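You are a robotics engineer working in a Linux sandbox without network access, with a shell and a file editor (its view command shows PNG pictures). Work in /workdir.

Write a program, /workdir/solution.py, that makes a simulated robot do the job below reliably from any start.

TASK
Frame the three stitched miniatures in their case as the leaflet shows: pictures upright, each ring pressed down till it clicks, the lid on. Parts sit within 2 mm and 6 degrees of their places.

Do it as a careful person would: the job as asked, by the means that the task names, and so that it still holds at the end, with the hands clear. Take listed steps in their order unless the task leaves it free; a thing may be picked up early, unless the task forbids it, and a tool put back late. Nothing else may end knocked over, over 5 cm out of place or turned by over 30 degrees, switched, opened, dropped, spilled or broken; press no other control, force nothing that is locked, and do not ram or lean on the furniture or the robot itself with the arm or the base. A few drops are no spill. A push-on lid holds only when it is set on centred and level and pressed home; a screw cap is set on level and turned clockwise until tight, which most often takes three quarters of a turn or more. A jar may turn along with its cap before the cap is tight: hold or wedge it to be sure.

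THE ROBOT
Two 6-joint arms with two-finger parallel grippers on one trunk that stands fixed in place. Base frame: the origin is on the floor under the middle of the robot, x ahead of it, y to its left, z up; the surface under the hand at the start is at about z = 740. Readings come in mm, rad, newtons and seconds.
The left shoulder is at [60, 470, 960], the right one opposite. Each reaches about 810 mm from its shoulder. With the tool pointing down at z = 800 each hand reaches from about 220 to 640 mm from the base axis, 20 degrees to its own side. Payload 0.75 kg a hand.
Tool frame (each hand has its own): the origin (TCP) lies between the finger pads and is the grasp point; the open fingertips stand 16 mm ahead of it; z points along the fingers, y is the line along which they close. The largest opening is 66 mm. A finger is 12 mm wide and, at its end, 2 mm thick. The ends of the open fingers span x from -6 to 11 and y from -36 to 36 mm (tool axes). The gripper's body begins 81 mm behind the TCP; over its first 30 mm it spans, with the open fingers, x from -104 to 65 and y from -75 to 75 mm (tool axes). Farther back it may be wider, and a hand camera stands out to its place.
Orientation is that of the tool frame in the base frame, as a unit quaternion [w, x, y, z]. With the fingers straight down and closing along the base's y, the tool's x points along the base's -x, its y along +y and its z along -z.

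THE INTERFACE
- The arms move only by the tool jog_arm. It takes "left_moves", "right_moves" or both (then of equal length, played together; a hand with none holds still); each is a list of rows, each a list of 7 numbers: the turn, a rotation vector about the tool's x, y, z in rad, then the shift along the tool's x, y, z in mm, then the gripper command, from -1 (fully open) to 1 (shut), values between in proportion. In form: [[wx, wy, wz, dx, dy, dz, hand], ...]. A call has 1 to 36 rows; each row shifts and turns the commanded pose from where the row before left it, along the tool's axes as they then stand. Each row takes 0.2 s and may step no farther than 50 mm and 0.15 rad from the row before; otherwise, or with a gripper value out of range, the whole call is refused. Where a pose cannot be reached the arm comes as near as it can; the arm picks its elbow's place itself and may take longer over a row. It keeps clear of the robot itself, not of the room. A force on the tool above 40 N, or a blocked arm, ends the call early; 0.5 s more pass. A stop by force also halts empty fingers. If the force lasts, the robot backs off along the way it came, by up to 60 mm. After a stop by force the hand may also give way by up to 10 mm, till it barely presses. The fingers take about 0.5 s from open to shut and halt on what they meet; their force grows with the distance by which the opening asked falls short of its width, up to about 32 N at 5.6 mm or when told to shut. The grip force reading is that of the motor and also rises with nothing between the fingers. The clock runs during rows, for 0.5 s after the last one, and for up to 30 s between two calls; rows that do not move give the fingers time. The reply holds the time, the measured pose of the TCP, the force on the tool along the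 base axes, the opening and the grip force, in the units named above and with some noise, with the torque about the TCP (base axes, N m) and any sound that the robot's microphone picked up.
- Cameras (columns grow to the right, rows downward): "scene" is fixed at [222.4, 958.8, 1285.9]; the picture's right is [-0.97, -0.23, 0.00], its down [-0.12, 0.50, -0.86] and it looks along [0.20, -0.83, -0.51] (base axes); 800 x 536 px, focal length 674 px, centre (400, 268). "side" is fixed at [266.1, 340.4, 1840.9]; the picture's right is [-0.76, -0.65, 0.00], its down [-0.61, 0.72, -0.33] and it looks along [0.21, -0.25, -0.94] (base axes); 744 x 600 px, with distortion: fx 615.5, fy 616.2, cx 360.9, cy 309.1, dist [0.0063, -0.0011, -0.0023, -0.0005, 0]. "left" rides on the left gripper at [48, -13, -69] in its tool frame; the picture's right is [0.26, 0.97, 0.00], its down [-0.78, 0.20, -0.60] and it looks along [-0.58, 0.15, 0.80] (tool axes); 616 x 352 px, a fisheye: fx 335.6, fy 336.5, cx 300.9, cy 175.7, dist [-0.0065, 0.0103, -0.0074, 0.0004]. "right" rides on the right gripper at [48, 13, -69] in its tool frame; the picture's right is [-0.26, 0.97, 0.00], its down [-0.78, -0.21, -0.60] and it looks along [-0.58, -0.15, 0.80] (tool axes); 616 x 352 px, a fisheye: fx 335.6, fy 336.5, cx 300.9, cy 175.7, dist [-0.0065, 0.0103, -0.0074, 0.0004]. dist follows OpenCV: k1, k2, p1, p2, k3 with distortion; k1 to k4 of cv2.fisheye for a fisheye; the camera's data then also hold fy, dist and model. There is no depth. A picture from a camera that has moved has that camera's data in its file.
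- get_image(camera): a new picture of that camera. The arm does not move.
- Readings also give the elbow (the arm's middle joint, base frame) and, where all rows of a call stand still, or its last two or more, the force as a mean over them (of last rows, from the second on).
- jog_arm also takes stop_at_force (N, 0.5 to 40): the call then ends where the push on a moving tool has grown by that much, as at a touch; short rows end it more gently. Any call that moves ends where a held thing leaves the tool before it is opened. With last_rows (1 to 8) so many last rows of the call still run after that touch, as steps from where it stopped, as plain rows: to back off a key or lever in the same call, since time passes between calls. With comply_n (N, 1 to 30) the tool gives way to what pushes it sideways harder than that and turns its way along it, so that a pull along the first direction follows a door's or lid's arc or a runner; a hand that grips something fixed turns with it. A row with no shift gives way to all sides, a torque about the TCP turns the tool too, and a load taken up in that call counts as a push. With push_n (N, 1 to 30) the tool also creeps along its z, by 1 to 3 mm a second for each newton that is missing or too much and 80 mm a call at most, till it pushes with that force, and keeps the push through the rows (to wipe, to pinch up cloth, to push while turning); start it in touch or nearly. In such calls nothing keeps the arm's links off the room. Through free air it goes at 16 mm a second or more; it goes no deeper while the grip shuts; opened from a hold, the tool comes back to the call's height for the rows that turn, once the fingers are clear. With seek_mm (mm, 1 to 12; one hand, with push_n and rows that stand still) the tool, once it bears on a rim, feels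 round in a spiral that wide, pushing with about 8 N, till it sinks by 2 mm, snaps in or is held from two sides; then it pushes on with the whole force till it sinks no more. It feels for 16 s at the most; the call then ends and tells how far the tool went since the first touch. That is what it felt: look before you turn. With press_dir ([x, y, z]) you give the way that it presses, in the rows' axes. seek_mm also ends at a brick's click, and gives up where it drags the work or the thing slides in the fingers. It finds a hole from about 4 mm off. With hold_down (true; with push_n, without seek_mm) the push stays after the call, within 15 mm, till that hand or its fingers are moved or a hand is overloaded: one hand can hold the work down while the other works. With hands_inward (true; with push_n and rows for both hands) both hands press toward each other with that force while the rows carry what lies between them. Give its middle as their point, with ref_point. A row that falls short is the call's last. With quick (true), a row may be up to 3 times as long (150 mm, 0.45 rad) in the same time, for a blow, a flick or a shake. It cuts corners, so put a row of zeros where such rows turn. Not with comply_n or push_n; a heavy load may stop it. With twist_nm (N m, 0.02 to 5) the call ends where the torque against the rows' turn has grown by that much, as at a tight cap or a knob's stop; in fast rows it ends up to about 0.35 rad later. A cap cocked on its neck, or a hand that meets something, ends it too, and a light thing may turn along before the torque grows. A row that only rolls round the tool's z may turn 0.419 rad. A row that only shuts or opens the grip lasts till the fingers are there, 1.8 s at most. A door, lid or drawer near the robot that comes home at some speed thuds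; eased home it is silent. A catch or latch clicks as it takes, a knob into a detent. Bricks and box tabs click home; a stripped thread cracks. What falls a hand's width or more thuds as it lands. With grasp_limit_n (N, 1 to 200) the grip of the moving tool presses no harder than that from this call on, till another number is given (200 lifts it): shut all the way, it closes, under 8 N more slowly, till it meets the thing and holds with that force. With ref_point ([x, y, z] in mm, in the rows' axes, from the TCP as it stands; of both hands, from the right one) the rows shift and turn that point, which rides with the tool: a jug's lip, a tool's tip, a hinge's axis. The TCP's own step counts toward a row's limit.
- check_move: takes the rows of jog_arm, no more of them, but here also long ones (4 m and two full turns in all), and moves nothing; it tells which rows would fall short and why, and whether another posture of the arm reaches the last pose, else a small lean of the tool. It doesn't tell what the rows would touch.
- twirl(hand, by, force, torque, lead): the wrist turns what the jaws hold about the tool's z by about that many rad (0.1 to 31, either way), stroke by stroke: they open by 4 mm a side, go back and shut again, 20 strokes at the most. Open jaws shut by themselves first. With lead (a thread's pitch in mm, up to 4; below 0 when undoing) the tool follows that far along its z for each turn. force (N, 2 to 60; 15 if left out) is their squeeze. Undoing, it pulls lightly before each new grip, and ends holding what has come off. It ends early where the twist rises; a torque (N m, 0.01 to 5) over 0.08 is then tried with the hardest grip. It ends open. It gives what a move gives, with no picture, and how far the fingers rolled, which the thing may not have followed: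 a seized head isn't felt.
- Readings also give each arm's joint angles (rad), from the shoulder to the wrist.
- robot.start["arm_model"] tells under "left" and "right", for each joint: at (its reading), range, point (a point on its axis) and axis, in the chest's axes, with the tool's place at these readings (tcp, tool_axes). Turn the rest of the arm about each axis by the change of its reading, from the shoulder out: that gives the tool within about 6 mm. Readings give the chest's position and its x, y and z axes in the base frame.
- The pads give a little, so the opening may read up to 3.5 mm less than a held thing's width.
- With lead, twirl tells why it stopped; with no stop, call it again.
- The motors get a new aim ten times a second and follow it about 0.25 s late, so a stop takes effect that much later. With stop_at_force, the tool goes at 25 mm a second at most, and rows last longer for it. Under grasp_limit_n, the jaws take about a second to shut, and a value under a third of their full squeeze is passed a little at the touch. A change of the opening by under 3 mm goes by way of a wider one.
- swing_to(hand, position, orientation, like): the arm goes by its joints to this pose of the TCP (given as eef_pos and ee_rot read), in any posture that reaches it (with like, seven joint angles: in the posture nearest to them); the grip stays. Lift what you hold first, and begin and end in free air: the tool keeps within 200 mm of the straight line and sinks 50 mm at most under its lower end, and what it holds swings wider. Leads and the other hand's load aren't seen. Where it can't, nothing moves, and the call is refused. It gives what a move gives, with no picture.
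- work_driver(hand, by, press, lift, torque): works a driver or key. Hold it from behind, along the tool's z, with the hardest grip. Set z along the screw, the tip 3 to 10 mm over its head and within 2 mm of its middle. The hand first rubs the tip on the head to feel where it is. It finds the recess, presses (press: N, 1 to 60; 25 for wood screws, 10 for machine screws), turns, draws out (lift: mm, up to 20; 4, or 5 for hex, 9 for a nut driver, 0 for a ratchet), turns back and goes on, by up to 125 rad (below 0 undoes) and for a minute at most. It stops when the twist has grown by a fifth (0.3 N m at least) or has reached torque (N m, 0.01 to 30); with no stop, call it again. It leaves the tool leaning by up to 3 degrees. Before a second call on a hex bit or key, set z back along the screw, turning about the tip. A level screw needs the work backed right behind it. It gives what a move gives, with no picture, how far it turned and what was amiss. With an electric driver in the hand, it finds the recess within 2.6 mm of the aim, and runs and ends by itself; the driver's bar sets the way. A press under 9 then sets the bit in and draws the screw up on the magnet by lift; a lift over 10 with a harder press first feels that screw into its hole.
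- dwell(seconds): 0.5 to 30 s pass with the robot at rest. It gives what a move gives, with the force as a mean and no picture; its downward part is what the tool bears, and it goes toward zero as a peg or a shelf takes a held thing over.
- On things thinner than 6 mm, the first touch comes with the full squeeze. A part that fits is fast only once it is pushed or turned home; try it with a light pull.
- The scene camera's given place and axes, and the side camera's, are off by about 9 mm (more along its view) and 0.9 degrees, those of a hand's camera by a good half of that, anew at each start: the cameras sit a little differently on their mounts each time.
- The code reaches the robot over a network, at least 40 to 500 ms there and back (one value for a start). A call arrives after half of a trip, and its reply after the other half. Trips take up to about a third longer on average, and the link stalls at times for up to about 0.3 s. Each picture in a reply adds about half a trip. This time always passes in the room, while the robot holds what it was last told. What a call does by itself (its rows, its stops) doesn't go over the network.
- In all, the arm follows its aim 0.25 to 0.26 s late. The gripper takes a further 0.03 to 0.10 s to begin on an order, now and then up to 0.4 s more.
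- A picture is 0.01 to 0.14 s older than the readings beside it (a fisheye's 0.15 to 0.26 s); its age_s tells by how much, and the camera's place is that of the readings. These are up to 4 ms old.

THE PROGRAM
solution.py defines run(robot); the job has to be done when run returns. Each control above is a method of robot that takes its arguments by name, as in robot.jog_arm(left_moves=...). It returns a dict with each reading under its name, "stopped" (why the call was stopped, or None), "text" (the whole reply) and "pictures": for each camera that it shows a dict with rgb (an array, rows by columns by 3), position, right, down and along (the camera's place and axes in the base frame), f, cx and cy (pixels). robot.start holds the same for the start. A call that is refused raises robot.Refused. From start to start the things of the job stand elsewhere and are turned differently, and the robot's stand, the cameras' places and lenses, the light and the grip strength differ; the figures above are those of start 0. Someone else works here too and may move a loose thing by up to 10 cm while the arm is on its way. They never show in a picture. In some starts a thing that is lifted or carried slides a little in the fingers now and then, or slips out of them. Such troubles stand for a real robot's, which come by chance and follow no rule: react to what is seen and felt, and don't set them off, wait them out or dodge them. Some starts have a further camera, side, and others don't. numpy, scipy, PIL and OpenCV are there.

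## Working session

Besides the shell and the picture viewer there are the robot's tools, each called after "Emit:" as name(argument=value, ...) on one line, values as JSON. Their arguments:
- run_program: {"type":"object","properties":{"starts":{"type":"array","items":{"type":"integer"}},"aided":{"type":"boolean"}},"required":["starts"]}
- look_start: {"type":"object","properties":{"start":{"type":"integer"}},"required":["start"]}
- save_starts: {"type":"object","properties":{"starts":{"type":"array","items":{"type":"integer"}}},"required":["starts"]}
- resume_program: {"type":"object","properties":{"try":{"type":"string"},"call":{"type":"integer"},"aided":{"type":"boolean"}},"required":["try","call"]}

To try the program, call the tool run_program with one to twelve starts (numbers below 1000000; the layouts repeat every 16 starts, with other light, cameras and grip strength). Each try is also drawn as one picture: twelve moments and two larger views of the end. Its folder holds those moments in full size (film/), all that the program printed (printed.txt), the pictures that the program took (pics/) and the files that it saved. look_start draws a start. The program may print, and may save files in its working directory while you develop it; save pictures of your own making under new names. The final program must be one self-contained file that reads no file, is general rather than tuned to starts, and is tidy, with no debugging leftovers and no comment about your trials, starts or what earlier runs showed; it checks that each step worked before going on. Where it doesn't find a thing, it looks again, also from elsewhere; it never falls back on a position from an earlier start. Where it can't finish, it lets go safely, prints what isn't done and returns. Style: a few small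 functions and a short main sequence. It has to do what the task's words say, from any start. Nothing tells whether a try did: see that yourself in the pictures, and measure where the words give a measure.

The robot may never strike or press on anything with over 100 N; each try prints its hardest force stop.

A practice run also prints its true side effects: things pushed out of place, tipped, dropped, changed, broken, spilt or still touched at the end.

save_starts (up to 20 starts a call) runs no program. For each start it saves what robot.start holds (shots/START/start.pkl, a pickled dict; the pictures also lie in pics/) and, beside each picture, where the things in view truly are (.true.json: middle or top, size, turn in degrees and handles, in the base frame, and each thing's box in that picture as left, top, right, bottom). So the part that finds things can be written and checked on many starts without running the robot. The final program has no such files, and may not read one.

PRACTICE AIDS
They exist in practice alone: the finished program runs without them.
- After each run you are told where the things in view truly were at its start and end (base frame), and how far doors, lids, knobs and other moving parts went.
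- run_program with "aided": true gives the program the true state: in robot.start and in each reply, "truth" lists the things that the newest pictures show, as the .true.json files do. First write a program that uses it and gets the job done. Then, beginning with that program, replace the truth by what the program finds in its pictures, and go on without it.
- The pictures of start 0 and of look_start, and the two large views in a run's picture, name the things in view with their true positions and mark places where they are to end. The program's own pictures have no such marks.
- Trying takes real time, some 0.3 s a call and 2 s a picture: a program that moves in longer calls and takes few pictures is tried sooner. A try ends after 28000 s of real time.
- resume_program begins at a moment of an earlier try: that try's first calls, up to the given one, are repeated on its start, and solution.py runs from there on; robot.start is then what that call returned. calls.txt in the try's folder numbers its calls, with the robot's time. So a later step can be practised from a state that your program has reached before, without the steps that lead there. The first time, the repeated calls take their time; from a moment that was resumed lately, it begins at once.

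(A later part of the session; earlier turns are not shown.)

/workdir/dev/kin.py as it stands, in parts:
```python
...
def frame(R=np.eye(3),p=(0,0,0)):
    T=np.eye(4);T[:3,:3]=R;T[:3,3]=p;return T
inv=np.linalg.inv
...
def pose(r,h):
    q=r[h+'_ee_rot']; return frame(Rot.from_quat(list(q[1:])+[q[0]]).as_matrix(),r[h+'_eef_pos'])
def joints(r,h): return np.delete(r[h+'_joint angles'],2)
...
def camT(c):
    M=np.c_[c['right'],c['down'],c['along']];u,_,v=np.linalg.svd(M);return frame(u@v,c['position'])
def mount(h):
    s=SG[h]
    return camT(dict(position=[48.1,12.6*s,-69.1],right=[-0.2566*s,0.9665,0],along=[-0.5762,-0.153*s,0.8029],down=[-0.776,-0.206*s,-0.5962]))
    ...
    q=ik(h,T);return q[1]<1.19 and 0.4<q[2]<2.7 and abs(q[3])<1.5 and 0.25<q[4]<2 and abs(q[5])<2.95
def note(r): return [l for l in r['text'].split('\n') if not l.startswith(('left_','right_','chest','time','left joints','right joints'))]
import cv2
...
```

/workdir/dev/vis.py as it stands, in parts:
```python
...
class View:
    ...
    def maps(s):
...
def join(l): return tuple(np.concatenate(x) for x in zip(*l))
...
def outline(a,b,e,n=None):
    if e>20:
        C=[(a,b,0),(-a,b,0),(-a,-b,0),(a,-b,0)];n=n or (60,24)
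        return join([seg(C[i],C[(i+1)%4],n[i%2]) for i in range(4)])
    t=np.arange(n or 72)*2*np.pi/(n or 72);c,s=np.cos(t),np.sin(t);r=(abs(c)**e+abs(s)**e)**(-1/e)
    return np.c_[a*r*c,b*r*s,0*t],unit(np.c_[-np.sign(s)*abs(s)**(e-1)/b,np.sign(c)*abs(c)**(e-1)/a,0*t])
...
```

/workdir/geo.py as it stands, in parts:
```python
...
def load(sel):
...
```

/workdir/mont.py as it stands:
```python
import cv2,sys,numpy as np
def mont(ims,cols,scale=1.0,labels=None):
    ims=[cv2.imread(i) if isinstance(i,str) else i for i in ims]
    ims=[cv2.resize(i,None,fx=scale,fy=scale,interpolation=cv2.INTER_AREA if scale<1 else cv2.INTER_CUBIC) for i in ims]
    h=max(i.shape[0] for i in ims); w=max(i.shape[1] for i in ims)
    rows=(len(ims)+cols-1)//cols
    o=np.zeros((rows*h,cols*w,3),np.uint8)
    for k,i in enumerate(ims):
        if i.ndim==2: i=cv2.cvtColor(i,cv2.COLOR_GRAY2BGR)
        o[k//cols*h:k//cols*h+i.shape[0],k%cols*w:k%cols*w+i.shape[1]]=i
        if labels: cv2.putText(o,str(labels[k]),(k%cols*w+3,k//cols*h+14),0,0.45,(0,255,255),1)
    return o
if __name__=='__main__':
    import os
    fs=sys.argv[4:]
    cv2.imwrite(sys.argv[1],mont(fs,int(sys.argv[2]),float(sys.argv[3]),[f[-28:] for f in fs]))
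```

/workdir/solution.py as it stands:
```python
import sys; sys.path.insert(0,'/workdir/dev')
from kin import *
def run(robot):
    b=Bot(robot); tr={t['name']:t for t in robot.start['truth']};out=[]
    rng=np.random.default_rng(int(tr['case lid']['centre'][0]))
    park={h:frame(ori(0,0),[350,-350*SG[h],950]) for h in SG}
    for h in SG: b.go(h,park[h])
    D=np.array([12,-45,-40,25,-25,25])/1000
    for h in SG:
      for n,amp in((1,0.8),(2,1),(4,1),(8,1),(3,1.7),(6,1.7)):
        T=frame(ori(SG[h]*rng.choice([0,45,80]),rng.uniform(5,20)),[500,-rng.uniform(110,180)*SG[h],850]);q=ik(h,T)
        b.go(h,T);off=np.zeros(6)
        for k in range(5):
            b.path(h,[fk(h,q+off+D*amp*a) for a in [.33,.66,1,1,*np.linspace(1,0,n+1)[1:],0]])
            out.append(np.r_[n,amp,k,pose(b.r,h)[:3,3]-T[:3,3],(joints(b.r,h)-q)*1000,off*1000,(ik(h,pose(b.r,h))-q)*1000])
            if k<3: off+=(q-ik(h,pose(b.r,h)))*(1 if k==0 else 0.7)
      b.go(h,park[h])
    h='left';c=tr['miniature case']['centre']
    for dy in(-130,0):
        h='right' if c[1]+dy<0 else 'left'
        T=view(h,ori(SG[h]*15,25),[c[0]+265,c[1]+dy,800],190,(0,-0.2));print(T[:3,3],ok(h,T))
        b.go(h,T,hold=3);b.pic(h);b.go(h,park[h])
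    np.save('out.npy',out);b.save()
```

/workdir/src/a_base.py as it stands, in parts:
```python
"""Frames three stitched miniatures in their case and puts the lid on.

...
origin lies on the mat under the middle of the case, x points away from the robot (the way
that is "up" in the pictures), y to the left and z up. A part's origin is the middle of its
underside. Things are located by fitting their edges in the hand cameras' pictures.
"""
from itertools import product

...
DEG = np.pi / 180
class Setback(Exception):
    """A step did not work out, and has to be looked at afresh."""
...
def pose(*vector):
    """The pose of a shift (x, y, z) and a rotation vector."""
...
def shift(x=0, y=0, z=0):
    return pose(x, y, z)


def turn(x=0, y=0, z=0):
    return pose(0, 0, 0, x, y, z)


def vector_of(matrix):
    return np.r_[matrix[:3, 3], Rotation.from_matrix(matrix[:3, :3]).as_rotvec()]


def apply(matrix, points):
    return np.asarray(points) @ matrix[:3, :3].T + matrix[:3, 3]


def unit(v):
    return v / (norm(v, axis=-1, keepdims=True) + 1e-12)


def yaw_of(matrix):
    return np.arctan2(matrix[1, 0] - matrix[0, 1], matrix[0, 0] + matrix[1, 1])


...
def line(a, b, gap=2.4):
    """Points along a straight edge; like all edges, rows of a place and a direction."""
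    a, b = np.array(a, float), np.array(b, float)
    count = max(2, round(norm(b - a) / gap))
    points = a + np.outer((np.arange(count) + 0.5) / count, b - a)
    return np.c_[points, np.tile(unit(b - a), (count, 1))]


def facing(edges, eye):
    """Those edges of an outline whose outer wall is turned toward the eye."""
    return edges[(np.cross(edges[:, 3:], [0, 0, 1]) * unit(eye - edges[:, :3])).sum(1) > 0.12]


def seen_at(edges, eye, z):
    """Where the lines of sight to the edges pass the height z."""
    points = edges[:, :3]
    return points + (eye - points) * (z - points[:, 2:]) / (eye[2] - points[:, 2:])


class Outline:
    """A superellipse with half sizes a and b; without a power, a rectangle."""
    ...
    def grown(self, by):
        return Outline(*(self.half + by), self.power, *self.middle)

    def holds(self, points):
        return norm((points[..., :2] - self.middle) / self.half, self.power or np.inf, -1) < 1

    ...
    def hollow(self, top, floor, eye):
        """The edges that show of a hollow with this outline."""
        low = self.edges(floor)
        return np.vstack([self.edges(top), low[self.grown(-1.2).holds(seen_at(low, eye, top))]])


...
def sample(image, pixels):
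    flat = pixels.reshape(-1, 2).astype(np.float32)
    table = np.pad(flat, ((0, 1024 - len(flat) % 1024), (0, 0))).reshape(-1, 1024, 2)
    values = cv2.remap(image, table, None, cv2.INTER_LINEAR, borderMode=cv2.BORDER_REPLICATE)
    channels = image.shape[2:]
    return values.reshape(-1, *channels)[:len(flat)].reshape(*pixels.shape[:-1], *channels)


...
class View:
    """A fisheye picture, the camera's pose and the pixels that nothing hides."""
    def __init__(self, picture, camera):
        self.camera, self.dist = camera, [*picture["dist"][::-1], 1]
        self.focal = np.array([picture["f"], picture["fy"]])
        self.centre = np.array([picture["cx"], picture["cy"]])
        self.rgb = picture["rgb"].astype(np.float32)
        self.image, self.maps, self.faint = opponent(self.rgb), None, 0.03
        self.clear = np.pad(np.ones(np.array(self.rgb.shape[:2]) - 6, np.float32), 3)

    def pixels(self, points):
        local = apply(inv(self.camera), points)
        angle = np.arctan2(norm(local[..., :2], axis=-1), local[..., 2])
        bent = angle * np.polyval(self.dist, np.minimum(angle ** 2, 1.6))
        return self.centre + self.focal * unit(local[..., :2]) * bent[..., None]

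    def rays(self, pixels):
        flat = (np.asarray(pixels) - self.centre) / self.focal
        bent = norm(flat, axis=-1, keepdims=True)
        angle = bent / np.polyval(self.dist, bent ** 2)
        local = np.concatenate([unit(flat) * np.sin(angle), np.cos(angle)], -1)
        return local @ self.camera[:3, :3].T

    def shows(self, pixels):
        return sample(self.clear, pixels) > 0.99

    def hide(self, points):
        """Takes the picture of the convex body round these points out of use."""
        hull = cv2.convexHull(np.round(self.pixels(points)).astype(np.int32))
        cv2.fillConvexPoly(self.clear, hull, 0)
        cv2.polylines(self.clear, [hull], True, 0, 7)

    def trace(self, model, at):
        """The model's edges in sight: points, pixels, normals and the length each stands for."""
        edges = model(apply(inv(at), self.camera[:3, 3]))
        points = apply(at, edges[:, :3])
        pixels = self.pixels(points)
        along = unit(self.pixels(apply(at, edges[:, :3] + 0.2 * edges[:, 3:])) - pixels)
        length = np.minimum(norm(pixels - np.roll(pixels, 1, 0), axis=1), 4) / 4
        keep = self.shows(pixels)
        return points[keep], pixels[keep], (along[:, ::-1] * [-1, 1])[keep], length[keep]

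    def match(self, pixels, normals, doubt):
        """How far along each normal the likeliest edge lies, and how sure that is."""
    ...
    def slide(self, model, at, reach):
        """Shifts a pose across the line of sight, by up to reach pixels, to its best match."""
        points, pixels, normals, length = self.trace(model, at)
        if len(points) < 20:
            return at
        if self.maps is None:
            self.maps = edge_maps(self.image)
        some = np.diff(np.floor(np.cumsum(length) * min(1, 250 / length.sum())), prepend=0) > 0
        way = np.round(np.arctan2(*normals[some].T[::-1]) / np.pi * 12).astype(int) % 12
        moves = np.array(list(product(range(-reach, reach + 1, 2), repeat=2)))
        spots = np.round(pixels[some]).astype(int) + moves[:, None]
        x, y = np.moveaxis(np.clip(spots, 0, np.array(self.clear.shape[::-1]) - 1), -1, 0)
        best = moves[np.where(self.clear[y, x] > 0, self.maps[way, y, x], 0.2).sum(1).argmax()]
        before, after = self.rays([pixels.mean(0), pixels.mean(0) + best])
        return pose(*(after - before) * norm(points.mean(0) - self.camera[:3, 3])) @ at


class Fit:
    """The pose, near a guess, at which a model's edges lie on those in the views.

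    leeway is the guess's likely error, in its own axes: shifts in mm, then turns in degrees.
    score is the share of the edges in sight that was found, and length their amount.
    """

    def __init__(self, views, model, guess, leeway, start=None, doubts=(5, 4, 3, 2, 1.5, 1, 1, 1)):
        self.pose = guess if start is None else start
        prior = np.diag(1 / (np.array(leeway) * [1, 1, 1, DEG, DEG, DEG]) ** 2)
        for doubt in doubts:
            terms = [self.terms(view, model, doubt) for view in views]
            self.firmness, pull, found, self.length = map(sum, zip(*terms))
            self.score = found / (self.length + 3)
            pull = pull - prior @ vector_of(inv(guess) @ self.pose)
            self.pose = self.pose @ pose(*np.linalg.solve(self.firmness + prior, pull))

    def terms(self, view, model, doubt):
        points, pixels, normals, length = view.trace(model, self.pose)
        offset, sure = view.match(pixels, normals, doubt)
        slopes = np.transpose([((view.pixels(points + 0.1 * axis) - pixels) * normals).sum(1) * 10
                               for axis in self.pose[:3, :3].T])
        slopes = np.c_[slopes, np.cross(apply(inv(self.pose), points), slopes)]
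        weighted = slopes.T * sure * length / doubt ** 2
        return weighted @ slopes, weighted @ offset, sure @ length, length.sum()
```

```bash
cd /workdir && python3 - <<'E'
s=open('src/a_base.py').read()
s=s.replace('''        """Shifts a pose across the line of sight, by up to reach pixels, to its best match."""''','''        """The best match, and its pose, up to reach pixels across the line of sight."""''')
s=s.replace('''        if len(points) < 20:
            return at
''','''        if length.sum() < 10:
            return 0, at
''')
s=s.replace('''        moves = np.array(list(product(range(-reach, reach + 1, 2), repeat=2)))
''','''        moves = np.mgrid[-reach:reach + 1:2, -reach:reach + 1:2].reshape(2, -1).T
''')
s=s.replace('''        best = moves[np.where(self.clear[y, x] > 0, self.maps[way, y, x], 0.2).sum(1).argmax()]
        before, after = self.rays([pixels.mean(0), pixels.mean(0) + best])
        return pose(*(after - before) * norm(points.mean(0) - self.camera[:3, 3])) @ at
''','''        scores = np.where(self.clear[y, x] > 0, self.maps[way, y, x], 0.2).mean(1)
        before, after = self.rays([pixels.mean(0), pixels.mean(0) + moves[scores.argmax()]])
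        return scores.max(), pose(*(after - before) * norm(points.mean(0) - self.eye)) @ at

    def find(self, model, guesses, leeway, reach, tries=3):
        """The best fit that starts from one of the most promising guesses."""
        starts = sorted(((*self.slide(model, at, reach), at) for at in guesses), key=lambda s: -s[0])
        fits = [Fit(self, model, at, leeway, start) for _, start, at in starts[:tries]]
        return max(fits, key=lambda fit: fit.score)
''')
s=s.replace('''        self.camera, self.dist = camera, [*picture["dist"][::-1], 1]
''','''        self.camera, self.dist = camera, [*picture["dist"][::-1], 1]
''').replace('''    def pixels(self, points):''','''    @property
    def eye(self):
        return self.camera[:3, 3]

    def pixels(self, points):''').replace('apply(inv(at), self.camera[:3, 3])','apply(inv(at), self.eye)')
a=s.index('    def hide(');b=s.index('    def trace(')
s=s[:a]+'''    def without(self, bodies):
        """This view less what the convex bodies, each given by its corners, cover."""
        rest = copy(self)
        rest.clear = self.clear.copy()
        for corners in bodies:
            hull = cv2.convexHull(np.round(self.pixels(corners)).astype(np.int32))
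            cv2.fillConvexPoly(rest.clear, hull, 0)
            cv2.polylines(rest.clear, [hull], True, 0, 6)
        return rest

    def colours(self, points):
        """The logarithms of green, of red over green and of green over blue."""
        r, g, b = np.moveaxis(np.log(sample(self.rgb, self.pixels(points)) + 4), -1, 0)
        return np.stack([g, r - g, g - b], -1)

'''+s[b:]
s=s.replace('from itertools','from copy import copy\nfrom itertools')
s=s[:s.index('class Fit')]+'''class Fit:
    """The pose, near a guess, at which a model's edges lie on those in a view.

    leeway is the guess's likely error, in its own axes: shifts in mm, then turns in degrees.
    score is the share of the edges in sight that was found, and length their amount.
    """

    def __init__(self, view, model, guess, leeway, start):
        self.pose = start
        prior = np.diag(1 / (np.array(leeway) * [1, 1, 1, DEG, DEG, DEG]) ** 2)
        for doubt in (4, 3, 2.5, 2, 1.5, 1, 1, 1):
            points, pixels, normals, length = view.trace(model, self.pose)
            offset, sure = view.match(pixels, normals, doubt)
            moved = view.pixels(points + 0.1 * self.pose[:3, :3].T[:, None])
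            slopes = 10 * ((moved - pixels) * normals).sum(2).T
            slopes = np.c_[slopes, np.cross(apply(inv(self.pose), points), slopes)]
            weighted = slopes.T * sure * length * 2 / doubt ** 2
            self.firmness = weighted @ slopes + prior
            pull = weighted @ offset - prior @ vector_of(inv(guess) @ self.pose)
            self.pose = self.pose @ pose(*np.linalg.solve(self.firmness, pull))
        self.length = length.sum()
        self.score = sure @ length / (self.length + 3)


'''
open('src/a_base.py','w').write(s)
E
cat > src/b_things.py <<'E'
# ---------------------------------------------------------------- the things

TABLE, BASE_TOP, POCKET_FLOOR, VELVET_TOP = -8.6, 10.5, 14.3, 18.4
FRAME_HEIGHT, FRAME_WALL, BACK_FLOOR = 7.5, 4.65, 4.6
BOARD, MAT = Outline(165, 390, x=40), Outline(160.7, 384.6, x=40)
BASE, VELVET = Outline(44.6, 110.5), Outline(38.1, 104)
TABS = [Outline(54, 10, y=77.5), Outline(54, 10, y=-77.5), Outline(10, 120)]
LEAFLET = Outline(100, 225, x=325)
SHAPES = {"oval": (28.5, 23.5, 2), "round": (26.5, 26.5, 2), "square": (24.75, 24.75, 4.35)}
POCKETS = {shape: Outline(*SHAPES[shape], y=y).grown(1.05) for shape, y in zip(SHAPES, (68, 0, -68))}

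FLOWERS = [(6.9, 12.4), (8.5, 8.5), (9.6, 4.2), (9.9, -0.3), (4.1, -3.6), (6.2, -8.1), (4.8, -11.7)]
STARS = [(13.4, -2.2), (8.6, -10.9), (2.2, -4.4), (-3.3, -13), (-10.9, -6.5), (-15.1, 2.2),
         (7.7, 14), (-5.3, 15.1)]
MOTIFS = {
    "posy": [Outline(1.85, 1.85, 2, *at).edges(0, 8) for at in FLOWERS],
    "moon": [Outline(1.15, 1.15, 2, *at).edges(0, 6) for at in STARS]
    + [Outline(10.4, bulge, 2, y=0.35).edges(0, 40)[3:18] for bulge in (11.3, 4.5)],
    "sampler": [line([size * a, 0, 0], [0, size * b, 0], size / 4)
                for size, a, b in product((6.05, 9.1, 16.15), (-1, 1), (-1, 1))],
}


def case_edges(eye):
    foot, step = facing(BASE.edges(0), eye), BASE.edges(BASE_TOP)
    return np.vstack([
        foot[~np.any([tab.grown(4).holds(foot) for tab in TABS], 0)],
        step[~VELVET.grown(1).holds(seen_at(step, eye, VELVET_TOP))],
        facing(VELVET.edges(BASE_TOP), eye), VELVET.edges(VELVET_TOP),
        *[pocket.hollow(VELVET_TOP, POCKET_FLOOR, eye) for pocket in POCKETS.values()]])


def board_edges(eye):
    return np.vstack([case_edges(eye), MAT.edges(0)[::2]])


class Part:
    """A thing to put in. It sinks by depth into its home and fits there in so many ways.

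    pinch is the height at which the fingertips take it, and pose is where it was seen last.
    """

    def __init__(self, name, outline, height, home, depth, ways, pinch):
        self.name, self.outline, self.handle, self.height = name, outline, outline, height
        self.home, self.depth, self.ways, self.pinch = home, depth, ways, pinch
        self.pose, self.done = None, False

    def corners(self):
        return apply(self.pose, np.vstack([self.outline.edges(z, 24)[:, :3] for z in (0, self.height)]))

    def surface(self, points):
        """The height of its top over points in its own frame."""
        return np.where(self.outline.holds(points), self.height, -np.inf)

    def underside(self):
        return np.vstack([self.outline.edges(0, 36)[:, :3] * size for size in (1, 0.7, 0.4, 0.1)])

    def nearest_home(self):
        step = 2 * np.pi / self.ways
        return self.home @ turn(z=round(yaw_of(self.pose) / step) * step)


class Frame(Part):
    """A frame's wooden back, or its brass ring, which has no floor."""

    def __init__(self, shape, kind, level, depth, floor):
        home = shift(*POCKETS[shape].middle, level)
        ways = {"oval": 2, "round": 720, "square": 4}[shape]
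        super().__init__(f"{shape} {kind}", Outline(*SHAPES[shape]), FRAME_HEIGHT, home, depth, ways, 2.6)
        self.kind, self.floor, self.inner = kind, floor, self.outline.grown(-FRAME_WALL)

    def edges(self, eye):
        return np.vstack([self.outline.edges(self.height), facing(self.outline.edges(0), eye),
                          self.inner.hollow(self.height, self.floor, eye)])

    def surface(self, points):
        return np.where(self.inner.holds(points), self.floor or -np.inf, super().surface(points))


class Miniature(Part):
    kind = "miniature"

    def __init__(self, shape, name, ways):
        home = shift(*POCKETS[shape].middle, POCKET_FLOOR + BACK_FLOOR)
        super().__init__(name, Outline(*SHAPES[shape]).grown(-5), 12, home, 2.9, ways, 4.5)
        self.motif = np.vstack(MOTIFS[name]) + [0, 0, 12.15, 0, 0, 0]

    def edges(self, eye):
        """The stitching and the silhouette, which runs over the rounded shoulder or the foot."""
        foot, wide, high = self.outline.edges(0), 3.5, 2.3
        out, up = np.cross(foot[:, 3:], [0, 0, 1]), np.array([0, 0, 1])
        core = foot[:, :3] - wide * out + (self.height - high) * up
        u, v = ((eye - core) * out).sum(1, keepdims=True) / wide, (eye - core)[:, 2:] / high
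        angle = np.arctan2(-u, v) - 1 / np.hypot(u, v)
        shoulder = core + wide * np.cos(angle) * out + high * np.sin(angle) * up
        return np.vstack([np.c_[np.where(angle > 0, shoulder, foot[:, :3]), foot[:, 3:]], self.motif])


class Lid(Part):
    kind = "lid"

    def __init__(self):
        super().__init__("lid", BASE, 27.5, shift(z=BASE_TOP), VELVET_TOP - BASE_TOP, 2, 35)
        self.handle, self.inner = Outline(7.7, 7.7, 2), BASE.grown(-6)

    def edges(self, eye):
        return np.vstack([BASE.edges(self.height), facing(BASE.edges(0), eye),
                          self.inner.hollow(self.height, 0, eye), self.handle.edges(47.8, 24)])

    def surface(self, points):
        return np.where(self.handle.grown(20).holds(points), 49, super().surface(points) + 3)


def kit():
    """The parts, in the order of the leaflet."""
    return [*[Frame(shape, "back", POCKET_FLOOR, VELVET_TOP - POCKET_FLOOR, BACK_FLOOR) for shape in SHAPES],
            Miniature("oval", "posy", 1), Miniature("round", "moon", 1), Miniature("square", "sampler", 4),
            *[Frame(shape, "ring", POCKET_FLOOR + FRAME_HEIGHT, 9, 0) for shape in SHAPES], Lid()]


def ground(points, parts=()):
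    """The height of whatever lies highest at each point."""
    z = np.full(points.shape[:-1], TABLE)
    for outlines, top in (([BOARD], 0), (TABS, 5), ([BASE], BASE_TOP), ([VELVET], VELVET_TOP),
                          (POCKETS.values(), POCKET_FLOOR)):
        z[np.any([outline.holds(points) for outline in outlines], 0)] = top
    z = np.where(LEAFLET.holds(points), TABLE + 1.75 * (points[..., 0] - 225), z)
    for part in parts:
        local = (points[..., :2] - part.pose[:2, 3]) @ turn(z=yaw_of(part.pose))[:2, :2]
        z = np.maximum(z, part.surface(local) + local @ part.pose[2, :2] + part.pose[2, 3])
    return z


def resting_poses(part, spot, others):
    """The ways in which a part can lie near a spot: flat, or tipped over an edge."""
    poses = []
    for nudge in ((0, 0), (7, 0), (-7, 0), (0, 7), (0, -7)):
        points = part.underside()
        heights = ground(points + [*np.add(spot[:2], nudge), 0], others)
        a, b, z = linprog([0, 0, 1], -points - [0, 0, 1], -heights, bounds=(None, None)).x
        at = pose(*spot[:2], z, np.arctan(b), -np.arctan(a), 0)
        if all(norm(at[2] - other[2] * 1.0) > 3 or norm(at[2, :3] - other[2, :3]) > 0.1 for other in poses):
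            poses.append(at)
    return poses


E
cat > src/c_arm.py <<'E'
# ---------------------------------------------------------------- the arms

UPPER_ARM, FOREARM, HAND = (59.6, 0, 300), 300, 199.7
TIP = shift(3.9, 0, 16.35)                  # between the fingertips, in the tool's frame
JOINT_LOW = np.array([-1.6, -1.0, 0.45, -1.6, 0.2, -3.0])
JOINT_HIGH = np.array([1.6, 1.215, 2.75, 1.6, 2.05, 3.0])
SAG = np.array([0, -8, 1.5, 0, -4, 0]) / 1000       # what an aim has to lead a joint by,
FRICTION = np.array([2, 11, 8, 4, 2.5, 2]) / 1000   # and further by this along its motion
TRAVEL_HEIGHT = 85


def forward(q):
    """The tool's pose in the shoulder's frame."""
    return (turn(z=q[0]) @ turn(y=q[1]) @ pose(*UPPER_ARM, 0, q[2], 0) @ pose(0, 0, FOREARM, 0, 0, q[3])
            @ turn(y=q[4]) @ pose(0, 0, HAND, 0, 0, q[5]))


def inverse(tool):
    """The joint angles for one or many poses of the tool in the shoulder's frame."""
    x, y, z = (tool[..., :3, 3] - HAND * tool[..., :3, 2]).T
    upper, crook = norm(UPPER_ARM), np.arctan2(UPPER_ARM[0], UPPER_ARM[2])
    bend = np.arccos(np.clip((x * x + y * y + z * z - upper ** 2 - FOREARM ** 2) / (2 * upper * FOREARM), -1, 1))
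    waist = np.arctan2(y, x)
    pitch = np.arctan2(np.hypot(x, y), z) - np.arctan2(np.sin(bend), upper / FOREARM + np.cos(bend))
    m = Rotation.from_euler("ZY", np.stack([waist, pitch + bend], -1)).inv().as_matrix() @ tool[..., :3, :3]
    return np.stack([waist, pitch - crook, bend + crook, np.arctan2(m[..., 1, 2], m[..., 0, 2]),
                     np.arccos(np.clip(m[..., 2, 2], -1, 1)), np.arctan2(m[..., 2, 1], -m[..., 2, 0])], -1)


def pointing(heading, lean):
    """The tool's turn with the fingers down, leaning toward a heading."""
    return turn(z=heading) @ turn(y=np.pi - lean)


def finger_bodies(width):
    """Convex bodies that cover the fingers, in the tool's frame."""
    blade = [[8.8, 0, 16.4], [-1, 0, 16.4], [8.8, 2.2, 16.4], [20.4, 5.1, -41.5], [20.4, 27.4, -41.5],
             [-29, 7.8, -61], [1, 34, -61]]
    root = [[x, y, z] for y in (5.5, 31) for x, z in ((19, -37), (28, -46), (32, -53), (32, -63), (-29, -63))]
    shares = np.linspace(0, 1, 5)[:, None, None, None]
    for body, side in product((blade, root), (-1, 1)):
        corners = (np.array(body) + [0, width / 2, 0]) * [1, side, 1]
        yield (corners[:, None] * shares + corners * (1 - shares)).reshape(-1, 3)


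def finger_edges(width, eye):
    """The fingers' silhouette, in the tool's frame."""
    edges = []
    for side in (-1, 1):
        near, far, back, near_root, back_root, far_root = (np.array([
            [8.8, 0, 16.35], [-1, 0, 16.35], [8.8, 2.2, 16.35],
            [20.4, 5.1, -41.5], [20.4, 27.4, -41.5], [-22, 5.8, -41.5]]) + [0, width / 2, 0]) * [1, side, 1]
        edges.append(line(back, 0.3 * back + 0.7 * back_root, 1.7))
        if width / 2 - side * eye[1] > 10:
            edges += [line(near, far, 1)[1:-1], line(far, far_root, 1.5)]
        elif width / 2 - side * eye[1] < -3:
            edges.append(line(near, near_root))
    return np.vstack(edges)


class Arm:
    """One arm and its camera. It learns from the case where its joints truly stand."""

    def __init__(self, robot, side):
        self.robot, self.side, self.sign = robot, side, 1 if side == "left" else -1
        self.shoulder = shift(60, 470 * self.sign, 960)
        self.stated_mount = (shift(48.1, -12.6 * self.sign, -69.1)
                             @ turn(z=np.pi / 2 - 0.2595 * self.sign) @ turn(x=-0.6387))
        self.mount = self.stated_mount
        self.errors, self.sightings = np.zeros(16), []
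        self.errors[:3] = self.shoulder[:3, 3] - [500, 0, 740 - TABLE]
        self.take_readings(robot.start)
        self.aim, self.opening, self.lead = self.read, 66, np.zeros(6)

    def take_readings(self, reply):
        w, x, y, z = reply[self.side + "_ee_rot"]
        tool = pose(*reply[self.side + "_eef_pos"], *Rotation.from_quat([x, y, z, w]).as_rotvec())
        self.read, self.width = inv(self.shoulder) @ tool, reply[self.side + "_width"]

    @staticmethod
    def true_pose(q, errors):
        """errors: the shoulder's place and turn, the joints' offsets and the hand's skew."""
        return pose(*errors[:3], 0, 0, errors[3]) @ forward(q + errors[4:10]) @ pose(*errors[10:])

    @property
    def tool(self):
        return self.true_pose(inverse(self.read), self.errors)

    def joints_for(self, tool):
        errors = self.errors
        return inverse(inv(pose(*errors[:3], 0, 0, errors[3])) @ tool @ inv(pose(*errors[10:]))) - errors[4:10]

    def strain(self, tool):
        """Zero for an easy pose, rising toward the joints' limits; infinite beyond them."""
        q = self.joints_for(tool)
        room = (np.minimum(q - JOINT_LOW, JOINT_HIGH - q) / [1, 0.14, 0.14, 0.5, 0.3, 0.4]).min(-1)
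        return np.where(room > 0.35, np.maximum(1 - room, 0) ** 2, np.inf)

    def bearing(self, spot):
        """The heading and the distance from the shoulder to a spot."""
        x, y = np.asarray(spot)[:2] - self.errors[:2]
        return np.arctan2(y, x), np.hypot(x, y)

    def send(self, aims, **options):
        """Aims the joints at each of these angles in turn; returns what the robot reported."""
        rows, text = [], ""
        for q in aims:
            aim = forward(np.clip(q, JOINT_LOW, JOINT_HIGH))
            step = vector_of(inv(self.aim) @ aim)
            for left in range(int(max(norm(step[:3]) / 49, norm(step[3:]) / 0.148)) + 1, 0, -1):
                step = vector_of(inv(self.aim) @ aim) / left
                rows.append([*step[3:].tolist(), *step[:3].tolist(), float(1 - self.opening / 33)])
                self.aim = self.aim @ pose(*step)
        for first in range(0, len(rows), 36):
            reply = self.robot.jog_arm(**{self.side + "_moves": rows[first:first + 36]}, **options)
            self.take_readings(reply)
            text += reply["text"]
            dbg.reply(self, reply)  #DBG
            if reply["stopped"] or "out of reach" in reply["text"]:
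                self.aim = self.read
                raise Setback(reply["stopped"] or "a pose was out of reach")
        return text

    def follow(self, path):
        """Goes through these joint angles, leading each joint by its sag and friction."""
        aims, last = [], inverse(self.read)
        for q in path:
            self.lead = np.clip(self.lead + (q - last) / 0.003, -1, 1)
            aims.append(q + SAG + FRICTION * self.lead)
            last = q
        return self.send(aims + aims[-1:])

    def move(self, *targets, pace=30):
        """Goes along straight lines, by pace mm a row, with the wrist rolling evenly."""
        path, start = [], self.tool
        for target in targets:
            first, last = self.joints_for(start), self.joints_for(target)
            swing = Rotation.align_vectors([target[:3, 2]], [start[:3, 2]])[0].as_rotvec()
            way = target[:3, 3] - start[:3, 3]
            count = int(max(norm(way) / pace, abs(last - first).max() / 0.13)) + 1
            for share in np.arange(1, count + 1) / count:
                q = self.joints_for(pose(*share * way) @ start @ turn(*share * swing @ start[:3, :3]))
                path.append(np.r_[q[:5], first[5] + share * (last[5] - first[5])])
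            start = target
        return self.follow(path)

    def travel(self, target, height=TRAVEL_HEIGHT):
        """Goes up, across and down, with the fingertips at least at this height in between."""
        ends = [shift(z=max(0, height - (at @ TIP)[2, 3])) @ at for at in (self.tool, target)]
        self.move(*ends, target)

    def park(self):
        home = shift(*self.errors[:2] + [250, 0], 200) @ pointing(0, 0)
        if norm(self.tool[:3, 3] - home[:3, 3]) > 40:
            self.travel(home)

    def grip(self, opening):
        self.opening = min(opening, 66)
        return self.send([inverse(self.aim)] * 3)

    def picture(self):
        picture = self.robot.get_image(camera=self.side)["pictures"][self.side]
        axes = Rotation.from_matrix(np.c_[picture["right"], picture["down"], picture["along"]])
        self.read = inv(self.shoulder) @ pose(*picture["position"], *axes.as_rotvec()) @ inv(self.stated_mount)
        return picture

    def look(self):
        view = View(self.picture(), self.tool @ self.mount)
        view = view.without(apply(self.tool, body) for body in finger_bodies(self.width))
        dbg.view(self, view)  #DBG
        return view

    def learn_mount(self):
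        """Finds how the camera sits on the hand, from the fingers at several openings."""
        fits = []
        for opening in (66, 20, 45, 57):
            self.grip(opening)
            view = View(self.picture(), self.stated_mount)
            view.faint = 0.12
            guesses = [shift(z=z) for z in (-5, 0, 5)] + [fit.pose for fit in fits]
            fits.append(view.find(partial(finger_edges, self.width), guesses, (6, 6, 6, 0.8, 0.8, 0.8), 36, 6))
            dbg.log("fingers", self.side, fits[-1].score, fits[-1].pose)  #DBG
        fits = [fit for fit in fits if fit.score > 0.8 * max(fit.score for fit in fits)]
        mean = np.linalg.solve(sum(fit.firmness for fit in fits),
                               sum(fit.firmness @ vector_of(fit.pose) for fit in fits))
        self.mount = inv(pose(*mean)) @ self.stated_mount
        self.grip(66)

    def learn_joints(self, view, fit):
        """Adds a sighting of the case, and fits the arm's errors to all of them."""
        seen = inv(fit.pose) @ view.camera @ inv(self.mount)
        doubt = inv(fit.firmness) + np.diag([0.3] * 3 + [0.1 * DEG] * 3) ** 2
        self.sightings.append((inverse(self.read), inv(seen), np.linalg.cholesky(inv(doubt)).T))
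        spread = [300, 300, 5, 0.3, 0.001, 0.03, 0.03, 0.04, 0.04, 0.06, 1, 1, 1, 0.007, 0.007, 0.007]

        def misses(errors):
            return np.concatenate([errors * (np.arange(16) > 2) / spread] + [
                weight @ vector_of(self.true_pose(q, errors) @ back) for q, back, weight in self.sightings])
        self.errors = least_squares(misses, self.errors, x_scale=spread,
                                    loss="soft_l1" if len(self.sightings) > 3 else "linear").x
        dbg.log("learn", self.side, fit.score, fit.pose, self.errors * np.r_[1, 1, 1, [1000] * 7, 1, 1, 1, [1000] * 3])  #DBG


E
cat > src/d_find.py <<'E'
# ---------------------------------------------------------------- looking

BODY = np.array([[x, y, -66] for x in (-104, -60, -20, 25, 70) for y in (-75, -38, 0, 38, 75)]
                + [[x, y, -30] for x in (-25, 25) for y in (-60, 60)] + [[55, 0, -50]])


def plane(xs, ys, z, gap=2):
    x, y = np.mgrid[xs[0]:xs[1]:gap, ys[0]:ys[1]:gap]
    return np.stack([x, y, 0.0 * x + z], -1)


def clearance(tools, points, parts=()):
    """How high the lowest of these points of the tool stands over what lies below it."""
    places = points @ np.swapaxes(tools[..., :3, :3], -1, -2) + tools[..., None, :3, 3]
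    return (places[..., 2] - ground(places, parts)).min(-1)


def look_at(arm, spot, distance, swing=0, lean=0, roll=0):
    """Takes a picture with the spot above the fingers, from as near to that stance as may be."""
    tools = []
    for further, more in sorted(product(range(0, 300, 30), range(0, 45, 6)), key=lambda o: o[0] + 4 * o[1]):
        tool = pointing(arm.bearing(spot)[0] + swing * DEG, min(lean + more, 45) * DEG) @ turn(z=roll * DEG)
        sight = apply(tool @ arm.mount, unit(np.array([0, -0.22, 1])) * (distance + further))
        tools.append(shift(*spot - sight) @ tool)
    tools = np.array(tools)
    fine = (arm.strain(tools) < 0.3) & (clearance(tools, BODY) > 65) & ((tools @ TIP)[:, 2, 3] > 68)
    if not fine.any():
        raise Setback("there is no way to look there")
    arm.travel(tools[fine.argmax()])
    return arm.look()


def spot_case(view):
    """Fits the case where the view shows the most of its red velvet."""
    grid = plane((-170, 190), (-350, 350), VELVET_TOP)
    red = view.colours(grid) @ [0, 1, -1]
    red = cv2.blur(np.where(view.shows(view.pixels(grid)), red, np.median(red)), (104, 38))
    x, y, _ = grid.reshape(-1, 3)[red.argmax()]
    guesses = [pose(x, y, z, 0, 0, yaw * DEG) for yaw in range(-30, 31, 3) for z in (-15, 0, 15)]
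    fit = view.find(case_edges, guesses, (30, 30, 20, 4, 4, 4), 24, 6)
    return view.find(board_edges, [fit.pose], (30, 30, 20, 4, 4, 4), 0)


def calibrate(arm):
    """Finds the case, then learns the arm's errors by looking at it in many postures."""
    arm.learn_mount()
    for y, distance in product((0, 150, -150), (340, 280)):
        view = look_at(arm, np.array([0, y, 0]), distance, lean=5)
        fit = spot_case(view)
        dbg.draw(view, board_edges, fit, "spot")  #DBG
        if fit.score > 0.4:
            arm.learn_joints(view, fit)
            break
    else:
        raise Setback("the case is not to be seen")
    for distance, swing, lean, roll in ((250, 0, 0, 0), (220, 50, 20, 45), (220, -50, 20, -45), (190, 0, 30, 0),
                                        (200, 0, 10, 80), (170, 0, 5, 35), (170, 0, 5, -35), (200, 0, 10, -80)):
        with suppress(Setback):
            view = look_at(arm, np.array([0, 30 * arm.sign, VELVET_TOP]), distance, swing, lean, roll)
            fit = view.find(board_edges, [turn(z=yaw * DEG) for yaw in (-2, 0, 2)], (15, 15, 15, 3, 3, 3), 24)
            dbg.draw(view, board_edges, fit, "cal")  #DBG
            if fit.score > 0.35:
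                arm.learn_joints(view, fit)
    if len(arm.sightings) < 4:
        raise Setback(f"the {arm.side} hand sees the case too badly")
    arm.park()


E
cat > src/z_main.py <<'E'
def run(robot):
    dbg.start(robot, globals())  #DBG
    arms = [Arm(robot, side) for side in ("left", "right")]
    for arm in arms:
        arm.park()
    for arm in arms:
        calibrate(arm)
    for y in (440, 260, 80, -80, -260, -440):
        for x in (-140, 0, 140):
            arm = min(arms, key=lambda a: a.bearing((x, y))[1])
            [a.park() for a in arms if a is not arm]
            view = look_at(arm, np.array([x, y, 0]), 270, lean=-6)
            dbg.tag("survey")
    dbg.finish()  #DBG
E
cat > dev/dbg.py <<'E'
import numpy as np, cv2, pickle, sys, os, time
sys.path.insert(0,'/workdir')
from mont import mont
from scipy.spatial.transform import Rotation
cv2.setNumThreads(1)
np.set_printoptions(precision=2,suppress=True,linewidth=250)
def paint(v,items,scale=1,gamma=0.7,crop=None):
    im=cv2.resize((255*(np.clip(v.rgb[...,::-1],0,255)/255)**gamma).astype(np.uint8),None,fx=scale,fy=scale,interpolation=cv2.INTER_CUBIC)
    for it in items:
        for x in v.trace(it[0],it[1])[1]:
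            x=(x+0.5)*scale-0.5;cv2.circle(im,(int(x[0]*16),int(x[1]*16)),9,it[2] if len(it)>2 else(255,0,0),-1,cv2.LINE_AA,4)
    if crop:
        c=v.pixels(items[0][1][:3,3]+[0,0,5])*scale;im=cv2.getRectSubPix(im,(int(crop*scale),)*2,(round(c[0]),round(c[1])))
    return im
def fmt(x):
    if isinstance(x,np.ndarray) and x.shape==(4,4): x=np.r_[x[:3,3],Rotation.from_matrix(x[:3,:3]).as_euler('XYZ',degrees=True)]
    if isinstance(x,np.ndarray): return '['+' '.join('%.1f'%v for v in x.ravel())+']'
    return '%.2f'%x if isinstance(x,(float,np.floating)) else str(x)
def short(n): return n.replace(' frame','').replace(' miniature','').replace('case lid','lid')
class Dbg:
    f=None
    def start(s,robot,g):
        s.f=open('log.txt','w');s.views=[];s.t0=time.time();s.T=0;s.g=g;os.makedirs('o',exist_ok=True);s.truth={};s.seen(robot.start);s.im=None;s.vf=open('views.pkl','wb');s.calls=0
        gi=robot.get_image
        def get_image(**k):
            r=gi(**k);s.seen(r);s.pic=r['pictures'][k['camera']];s.calls+=1;return r
        try: robot.get_image=get_image
        except Exception as e: print(e)
    def seen(s,r):
        for t in r.get('truth') or []: s.truth[short(t['name'])]=t
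    def true(s,n):
        if n not in s.truth: return ''
        t=s.truth[n];c=s.truth['miniature case']['centre'];return 'TRUE'+fmt(np.r_[np.subtract(t['centre'],[c[0],c[1],748.6+t['size'][2]/2]),t['tilt'],(t['yaw']+270)%360-180])
    def log(s,*a):
        if s.f: print('%4d %4d c%d v%d'%(time.time()-s.t0,s.T,s.calls,len(s.views)-1),*map(fmt,a),file=s.f,flush=True)
    def reply(s,arm,r):
        s.T=r['time_s'];s.calls+=1;s.r=r;n=[l for l in r['text'].split('\n') if l and not l.startswith(('left_','right_','chest','time','left joints','right joints'))]
        if n: s.log('NOTE',*n)
    def view(s,arm,v):
        v.id=len(s.views);s.views.append(1);s.im=None
        p=dict(s.pic);p['rgb']=cv2.imencode('.png',p['rgb'])[1]
        pickle.dump(dict(id=v.id,side=arm.side,pic=p,camera=v.camera,tool=arm.tool,width=arm.width,truth=dict(s.truth),white=getattr(v,'white',0)),s.vf);s.vf.flush()
    def tag(s,*t):
        if s.f: pickle.dump(dict(id=len(s.views)-1,tag=t),s.vf);s.vf.flush()
    def draw(s,v,model,fit,txt=''):
        if not s.f: return
        if s.im is None: s.im=paint(v,[],1.5);s.k=0
        col=[(255,0,0),(0,255,0),(0,0,255),(255,0,255)][s.k%4];s.k+=1
        for x in v.trace(model,fit.pose)[1]:
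            x=(x+0.5)*1.5-0.5;cv2.circle(s.im,(int(x[0]*16),int(x[1]*16)),9,col,-1,cv2.LINE_AA,4)
        cv2.putText(s.im,'v%d %s %.2f'%(v.id,txt,fit.score),(5,540-18*s.k),0,0.55,(0,255,255),1);cv2.imwrite('o/%03d.jpg'%v.id,s.im)
    def finish(s): s.log('END cpu',time.process_time())
dbg=Dbg()
def views(d,S,sel=None):
    out={}
    with open(d+'/views.pkl','rb') as f:
        while 1:
            try: x=pickle.load(f)
            except Exception: break
            if 'tag' in x: out[x['id']]['tags'].append(x['tag'])
            else: out[x['id']]=x;x['tags']=[]
    for x in out.values():
        if sel is None or (x['id'] in sel if not isinstance(sel,str) else any(t[0]==sel for t in x['tags'])):
            p=dict(x['pic']);p['rgb']=cv2.imdecode(p['rgb'],1)
            v=S.View(p,x['camera']).without(S.apply(x['tool'],b) for b in S.finger_bodies(x['width']));v.x=x;v.id=x['id'];v.white=x['white'];yield v
E
cat > build.py <<'E'
import sys,glob
src=''.join(open(f).read() for f in sorted(glob.glob('/workdir/src/*.py')))
dev=src.replace('\nDEG =','\nimport sys; sys.path.insert(0,"/workdir/dev")\nfrom dbg import dbg\nDEG =',1)
open('/workdir/dev/sol.py','w').write(dev)
if sys.argv[1:]==['final']: open('/workdir/solution.py','w').write(''.join(l for l in src.splitlines(True) if '#DBG' not in l))
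elif sys.argv[1:]!=['lib']: open('/workdir/solution.py','w').write(dev)
compile(dev,'s','exec')
E
python3 build.py && cat > t.py <<'E'
import sys; sys.path[:0]=['dev']
import sol as S
from sol import *
from dbg import *
E
sed -i 's/^from copy import copy/from contextlib import suppress\nfrom copy import copy\nfrom functools import partial/' src/a_base.py && python3 build.py && cp t.py hdr.py && cat >> t.py <<'E'
import kin
M=pickle.load(open('dev/mounts.pkl','rb'))
for s in range(8):
    st=pickle.load(open(f'shots/{s}/start.pkl','rb'))
    class R: start=st
    for h in kin.SG:
        a=Arm(R,h);assert abs(a.stated_mount-kin.mount(h)).max()<1e-3; assert abs(forward(inverse(a.read))-a.read).max()<1e-6
        v=View(st['pictures'][h],a.stated_mount);v.faint=.12;t=time.time()
        f=v.find(partial(finger_edges,a.width),[shift(z=z) for z in(-5,0,5)],(6,6,6,.8,.8,.8),36,6)
        print(s,h,fmt(f.score),fmt(f.pose),fmt(shift(1.3,0,-1.5)@M[s,h]@inv(a.stated_mount)@f.pose),fmt(time.time()-t))
E
python3 t.py
```

```text
0 left 0.63 [-1.3 6.4 0.7 0.6 -0.1 -0.3] [-0.1 0.0 0.2 -0.0 -0.0 0.0] 0.15
0 right 0.51 [1.7 0.4 3.5 0.2 -0.3 0.0] [-0.1 0.0 0.3 0.0 -0.0 0.1] 0.13
1 left 0.68 [-1.7 2.7 0.9 0.5 0.4 -0.1] [-0.1 0.0 0.2 -0.0 -0.1 -0.0] 0.12
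1 right 0.54 [-3.2 -1.7 0.1 -0.3 0.2 0.0] [-0.1 -0.0 0.2 0.0 -0.1 0.0] 0.12
2 left 0.65 [-8.4 -0.7 1.3 -0.2 -0.3 -0.0] [-0.2 0.0 0.2 -0.0 -0.1 -0.0] 0.12
2 right 0.65 [-1.2 4.7 0.8 0.1 0.1 -0.4] [-0.1 -0.0 0.2 0.0 -0.1 0.0] 0.12
3 left 0.61 [3.8 0.8 -2.9 0.3 -0.0 0.3] [-0.1 0.0 0.2 -0.0 -0.1 -0.0] 0.12
3 right 0.51 [5.3 -2.1 2.1 0.2 0.6 -0.5] [-0.1 -0.0 0.2 0.0 -0.1 0.0] 0.12
4 left 0.57 [-5.0 -0.9 0.4 -1.0 0.2 -2.1] [2.2 -3.3 -6.7 -0.6 0.1 -1.8] 0.12
4 right 0.59 [2.9 2.9 -1.7 0.3 -0.7 0.2] [-0.1 -0.0 0.2 0.1 -0.0 0.1] 0.12
5 left 0.66 [-1.2 0.2 1.9 0.3 -0.1 -0.5] [-0.1 0.0 0.2 -0.0 -0.1 -0.0] 0.12
5 right 0.63 [-8.6 -1.2 6.1 0.0 0.3 -0.2] [-0.2 -0.0 0.2 0.0 -0.1 0.0] 0.12
6 left 0.69 [2.0 -1.2 3.8 0.5 -0.2 0.0] [-0.1 0.0 0.2 -0.0 -0.1 -0.0] 0.12
6 right 0.55 [4.7 -1.1 -1.4 0.5 0.5 -0.4] [-0.1 -0.0 0.2 0.0 -0.1 0.0] 0.12
7 left 0.45 [-3.7 0.8 -0.8 -0.6 -0.5 -1.8] [1.9 -3.1 -6.2 -0.4 0.1 -1.5] 0.12
7 right 0.45 [-5.8 -4.4 -6.9 -1.1 -0.1 -3.3] [5.5 -2.6 -13.3 -1.0 -0.0 -2.9] 0.12
```

```bash
cd /workdir && sed -i 's/guesses = \[shift(z=z) for z in (-5, 0, 5)\] + /guesses = [shift(*by) for by in product(range(-12, 13, 3), repeat=3)] + /; s/(6, 6, 6, 0.8, 0.8, 0.8), 36, 6))/(6, 6, 6, 0.4, 0.4, 0.4), 4, 8))/' src/c_arm.py && python3 build.py && cp hdr.py t.py && cat >> t.py <<'E'
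import kin
M=pickle.load(open('dev/mounts.pkl','rb'));E=[]
for s in range(20):
    st=pickle.load(open(f'shots/{s}/start.pkl','rb'))
    class R: start=st
    for h in kin.SG:
        a=Arm(R,h)
        v=View(st['pictures'][h],a.stated_mount);v.faint=.12;t=time.time()
        f=v.find(partial(finger_edges,a.width),[shift(*by) for by in product(range(-12, 13, 3), repeat=3)],(6,6,6,.4,.4,.4),4,8)
        E.append(norm((shift(1.3,0,-1.5)@M[s,h]@inv(a.stated_mount)@f.pose)[:3,3]))
print(np.array(E),time.time()-t)
E
python3 t.py
```

```text
[0.27 0.26 0.29 0.28 0.25 0.26 0.25 0.28 0.25 0.23 0.28 0.29 0.25 0.23 0.24 0.28 0.23 0.26 0.29 0.34 0.29 0.28 0.28 0.25 0.25 0.24 0.21 0.26 0.27 0.24 0.14 0.26 0.27 0.28 0.25 0.28 0.3  0.25 0.27 0.32] 0.6334803104400635
```

Emit:
run_program(starts=[0,11], aided=true)

```text
start 0: the program ran to its end; ended at 166 s after 95 calls; force stops 0; side effects: none; picture: runs/008_start0/film.png
truly, at the start (base frame, mm): oval frame back middle [384.0, 430.0, 753.0], turned -49.0 degrees; posy miniature middle [518.0, 520.0, 746.0], turned -6.0 degrees; square frame back middle [586.0, 344.0, 753.0], turned 0.0 degrees; sampler miniature middle [465.0, 406.0, 755.0], turned 14.0 degrees; round frame back middle [640.0, 207.0, 753.0], turned 107.0 degrees; moon miniature middle [665.0, 320.0, 755.0], turned -108.0 degrees; case lid middle [574.0, -290.0, 773.0], turned -174.0 degrees; oval frame ring middle [391.0, -325.0, 750.0], turned 30.0 degrees; square frame ring middle [392.0, 59.0, 753.0], turned 15.0 degrees; round frame ring middle [666.0, -182.0, 753.0], turned -4.0 degrees; miniature case middle [500.0, 80.0, 758.0], turned -90.0 degrees; teal project board middle [540.0, 80.0, 747.0], turned -90.0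 degrees
truly, at the end (base frame, mm): oval frame back middle [384.0, 430.0, 753.0], turned -49.0 degrees; posy miniature middle [518.0, 520.0, 746.0], turned -6.0 degrees; square frame back middle [586.0, 344.0, 753.0], turned 0.0 degrees; sampler miniature middle [465.0, 406.0, 755.0], turned 14.0 degrees; round frame back middle [640.0, 207.0, 753.0], turned 107.0 degrees; moon miniature middle [665.0, 320.0, 755.0], turned -108.0 degrees; case lid middle [574.0, -290.0, 773.0], turned -174.0 degrees; oval frame ring middle [391.0, -325.0, 750.0], turned 30.0 degrees; square frame ring middle [392.0, 59.0, 753.0], turned 15.0 degrees; round frame ring middle [666.0, -182.0, 753.0], turned -4.0 degrees

start 11: the program ran to its end; ended at 188 s after 93 calls; force stops 0; side effects: none; picture: runs/008_start11/film.png
truly, at the start (base frame, mm): oval frame back middle [672.0, 297.0, 744.0], turned -168.0 degrees; posy miniature middle [701.0, -134.0, 755.0], turned 157.0 degrees; square frame back middle [545.0, 231.0, 751.0], turned 141.0 degrees; sampler miniature middle [463.0, -127.0, 755.0], turned -128.0 degrees; round frame back middle [431.0, 102.0, 753.0], turned 61.0 degrees; moon miniature middle [671.0, 173.0, 755.0], turned -18.0 degrees; case lid middle [561.0, -388.0, 773.0], turned -20.0 degrees; oval frame ring middle [598.0, -518.0, 753.0], turned 94.0 degrees; square frame ring middle [411.0, -48.0, 750.0], turned 170.0 degrees; round frame ring middle [401.0, -618.0, 744.0], turned -151.0 degrees; miniature case middle [550.0, -170.0, 758.0], turned -90.0 degrees; teal project board middle [590.0, -170.0, 747.0], turned -90.0 degrees
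truly, at the end (base frame, mm): oval frame back middle [672.0, 297.0, 744.0], turned -168.0 degrees; posy miniature middle [701.0, -134.0, 755.0], turned 157.0 degrees; square frame back middle [545.0, 231.0, 751.0], turned 141.0 degrees; sampler miniature middle [463.0, -127.0, 755.0], turned -128.0 degrees; round frame back middle [431.0, 102.0, 753.0], turned 61.0 degrees; moon miniature middle [671.0, 173.0, 755.0], turned -18.0 degrees; case lid middle [561.0, -388.0, 773.0], turned -20.0 degrees; oval frame ring middle [598.0, -518.0, 753.0], turned 94.0 degrees; square frame ring middle [411.0, -48.0, 750.0], turned 170.0 degrees; round frame ring middle [401.0, -618.0, 744.0], turned -151.0 degrees; miniature case middle [550.0, -170.0, 758.0], turned -90.0 degrees; teal project board middle [590.0, -170.0, 747.0], turned -90.0 degrees
```

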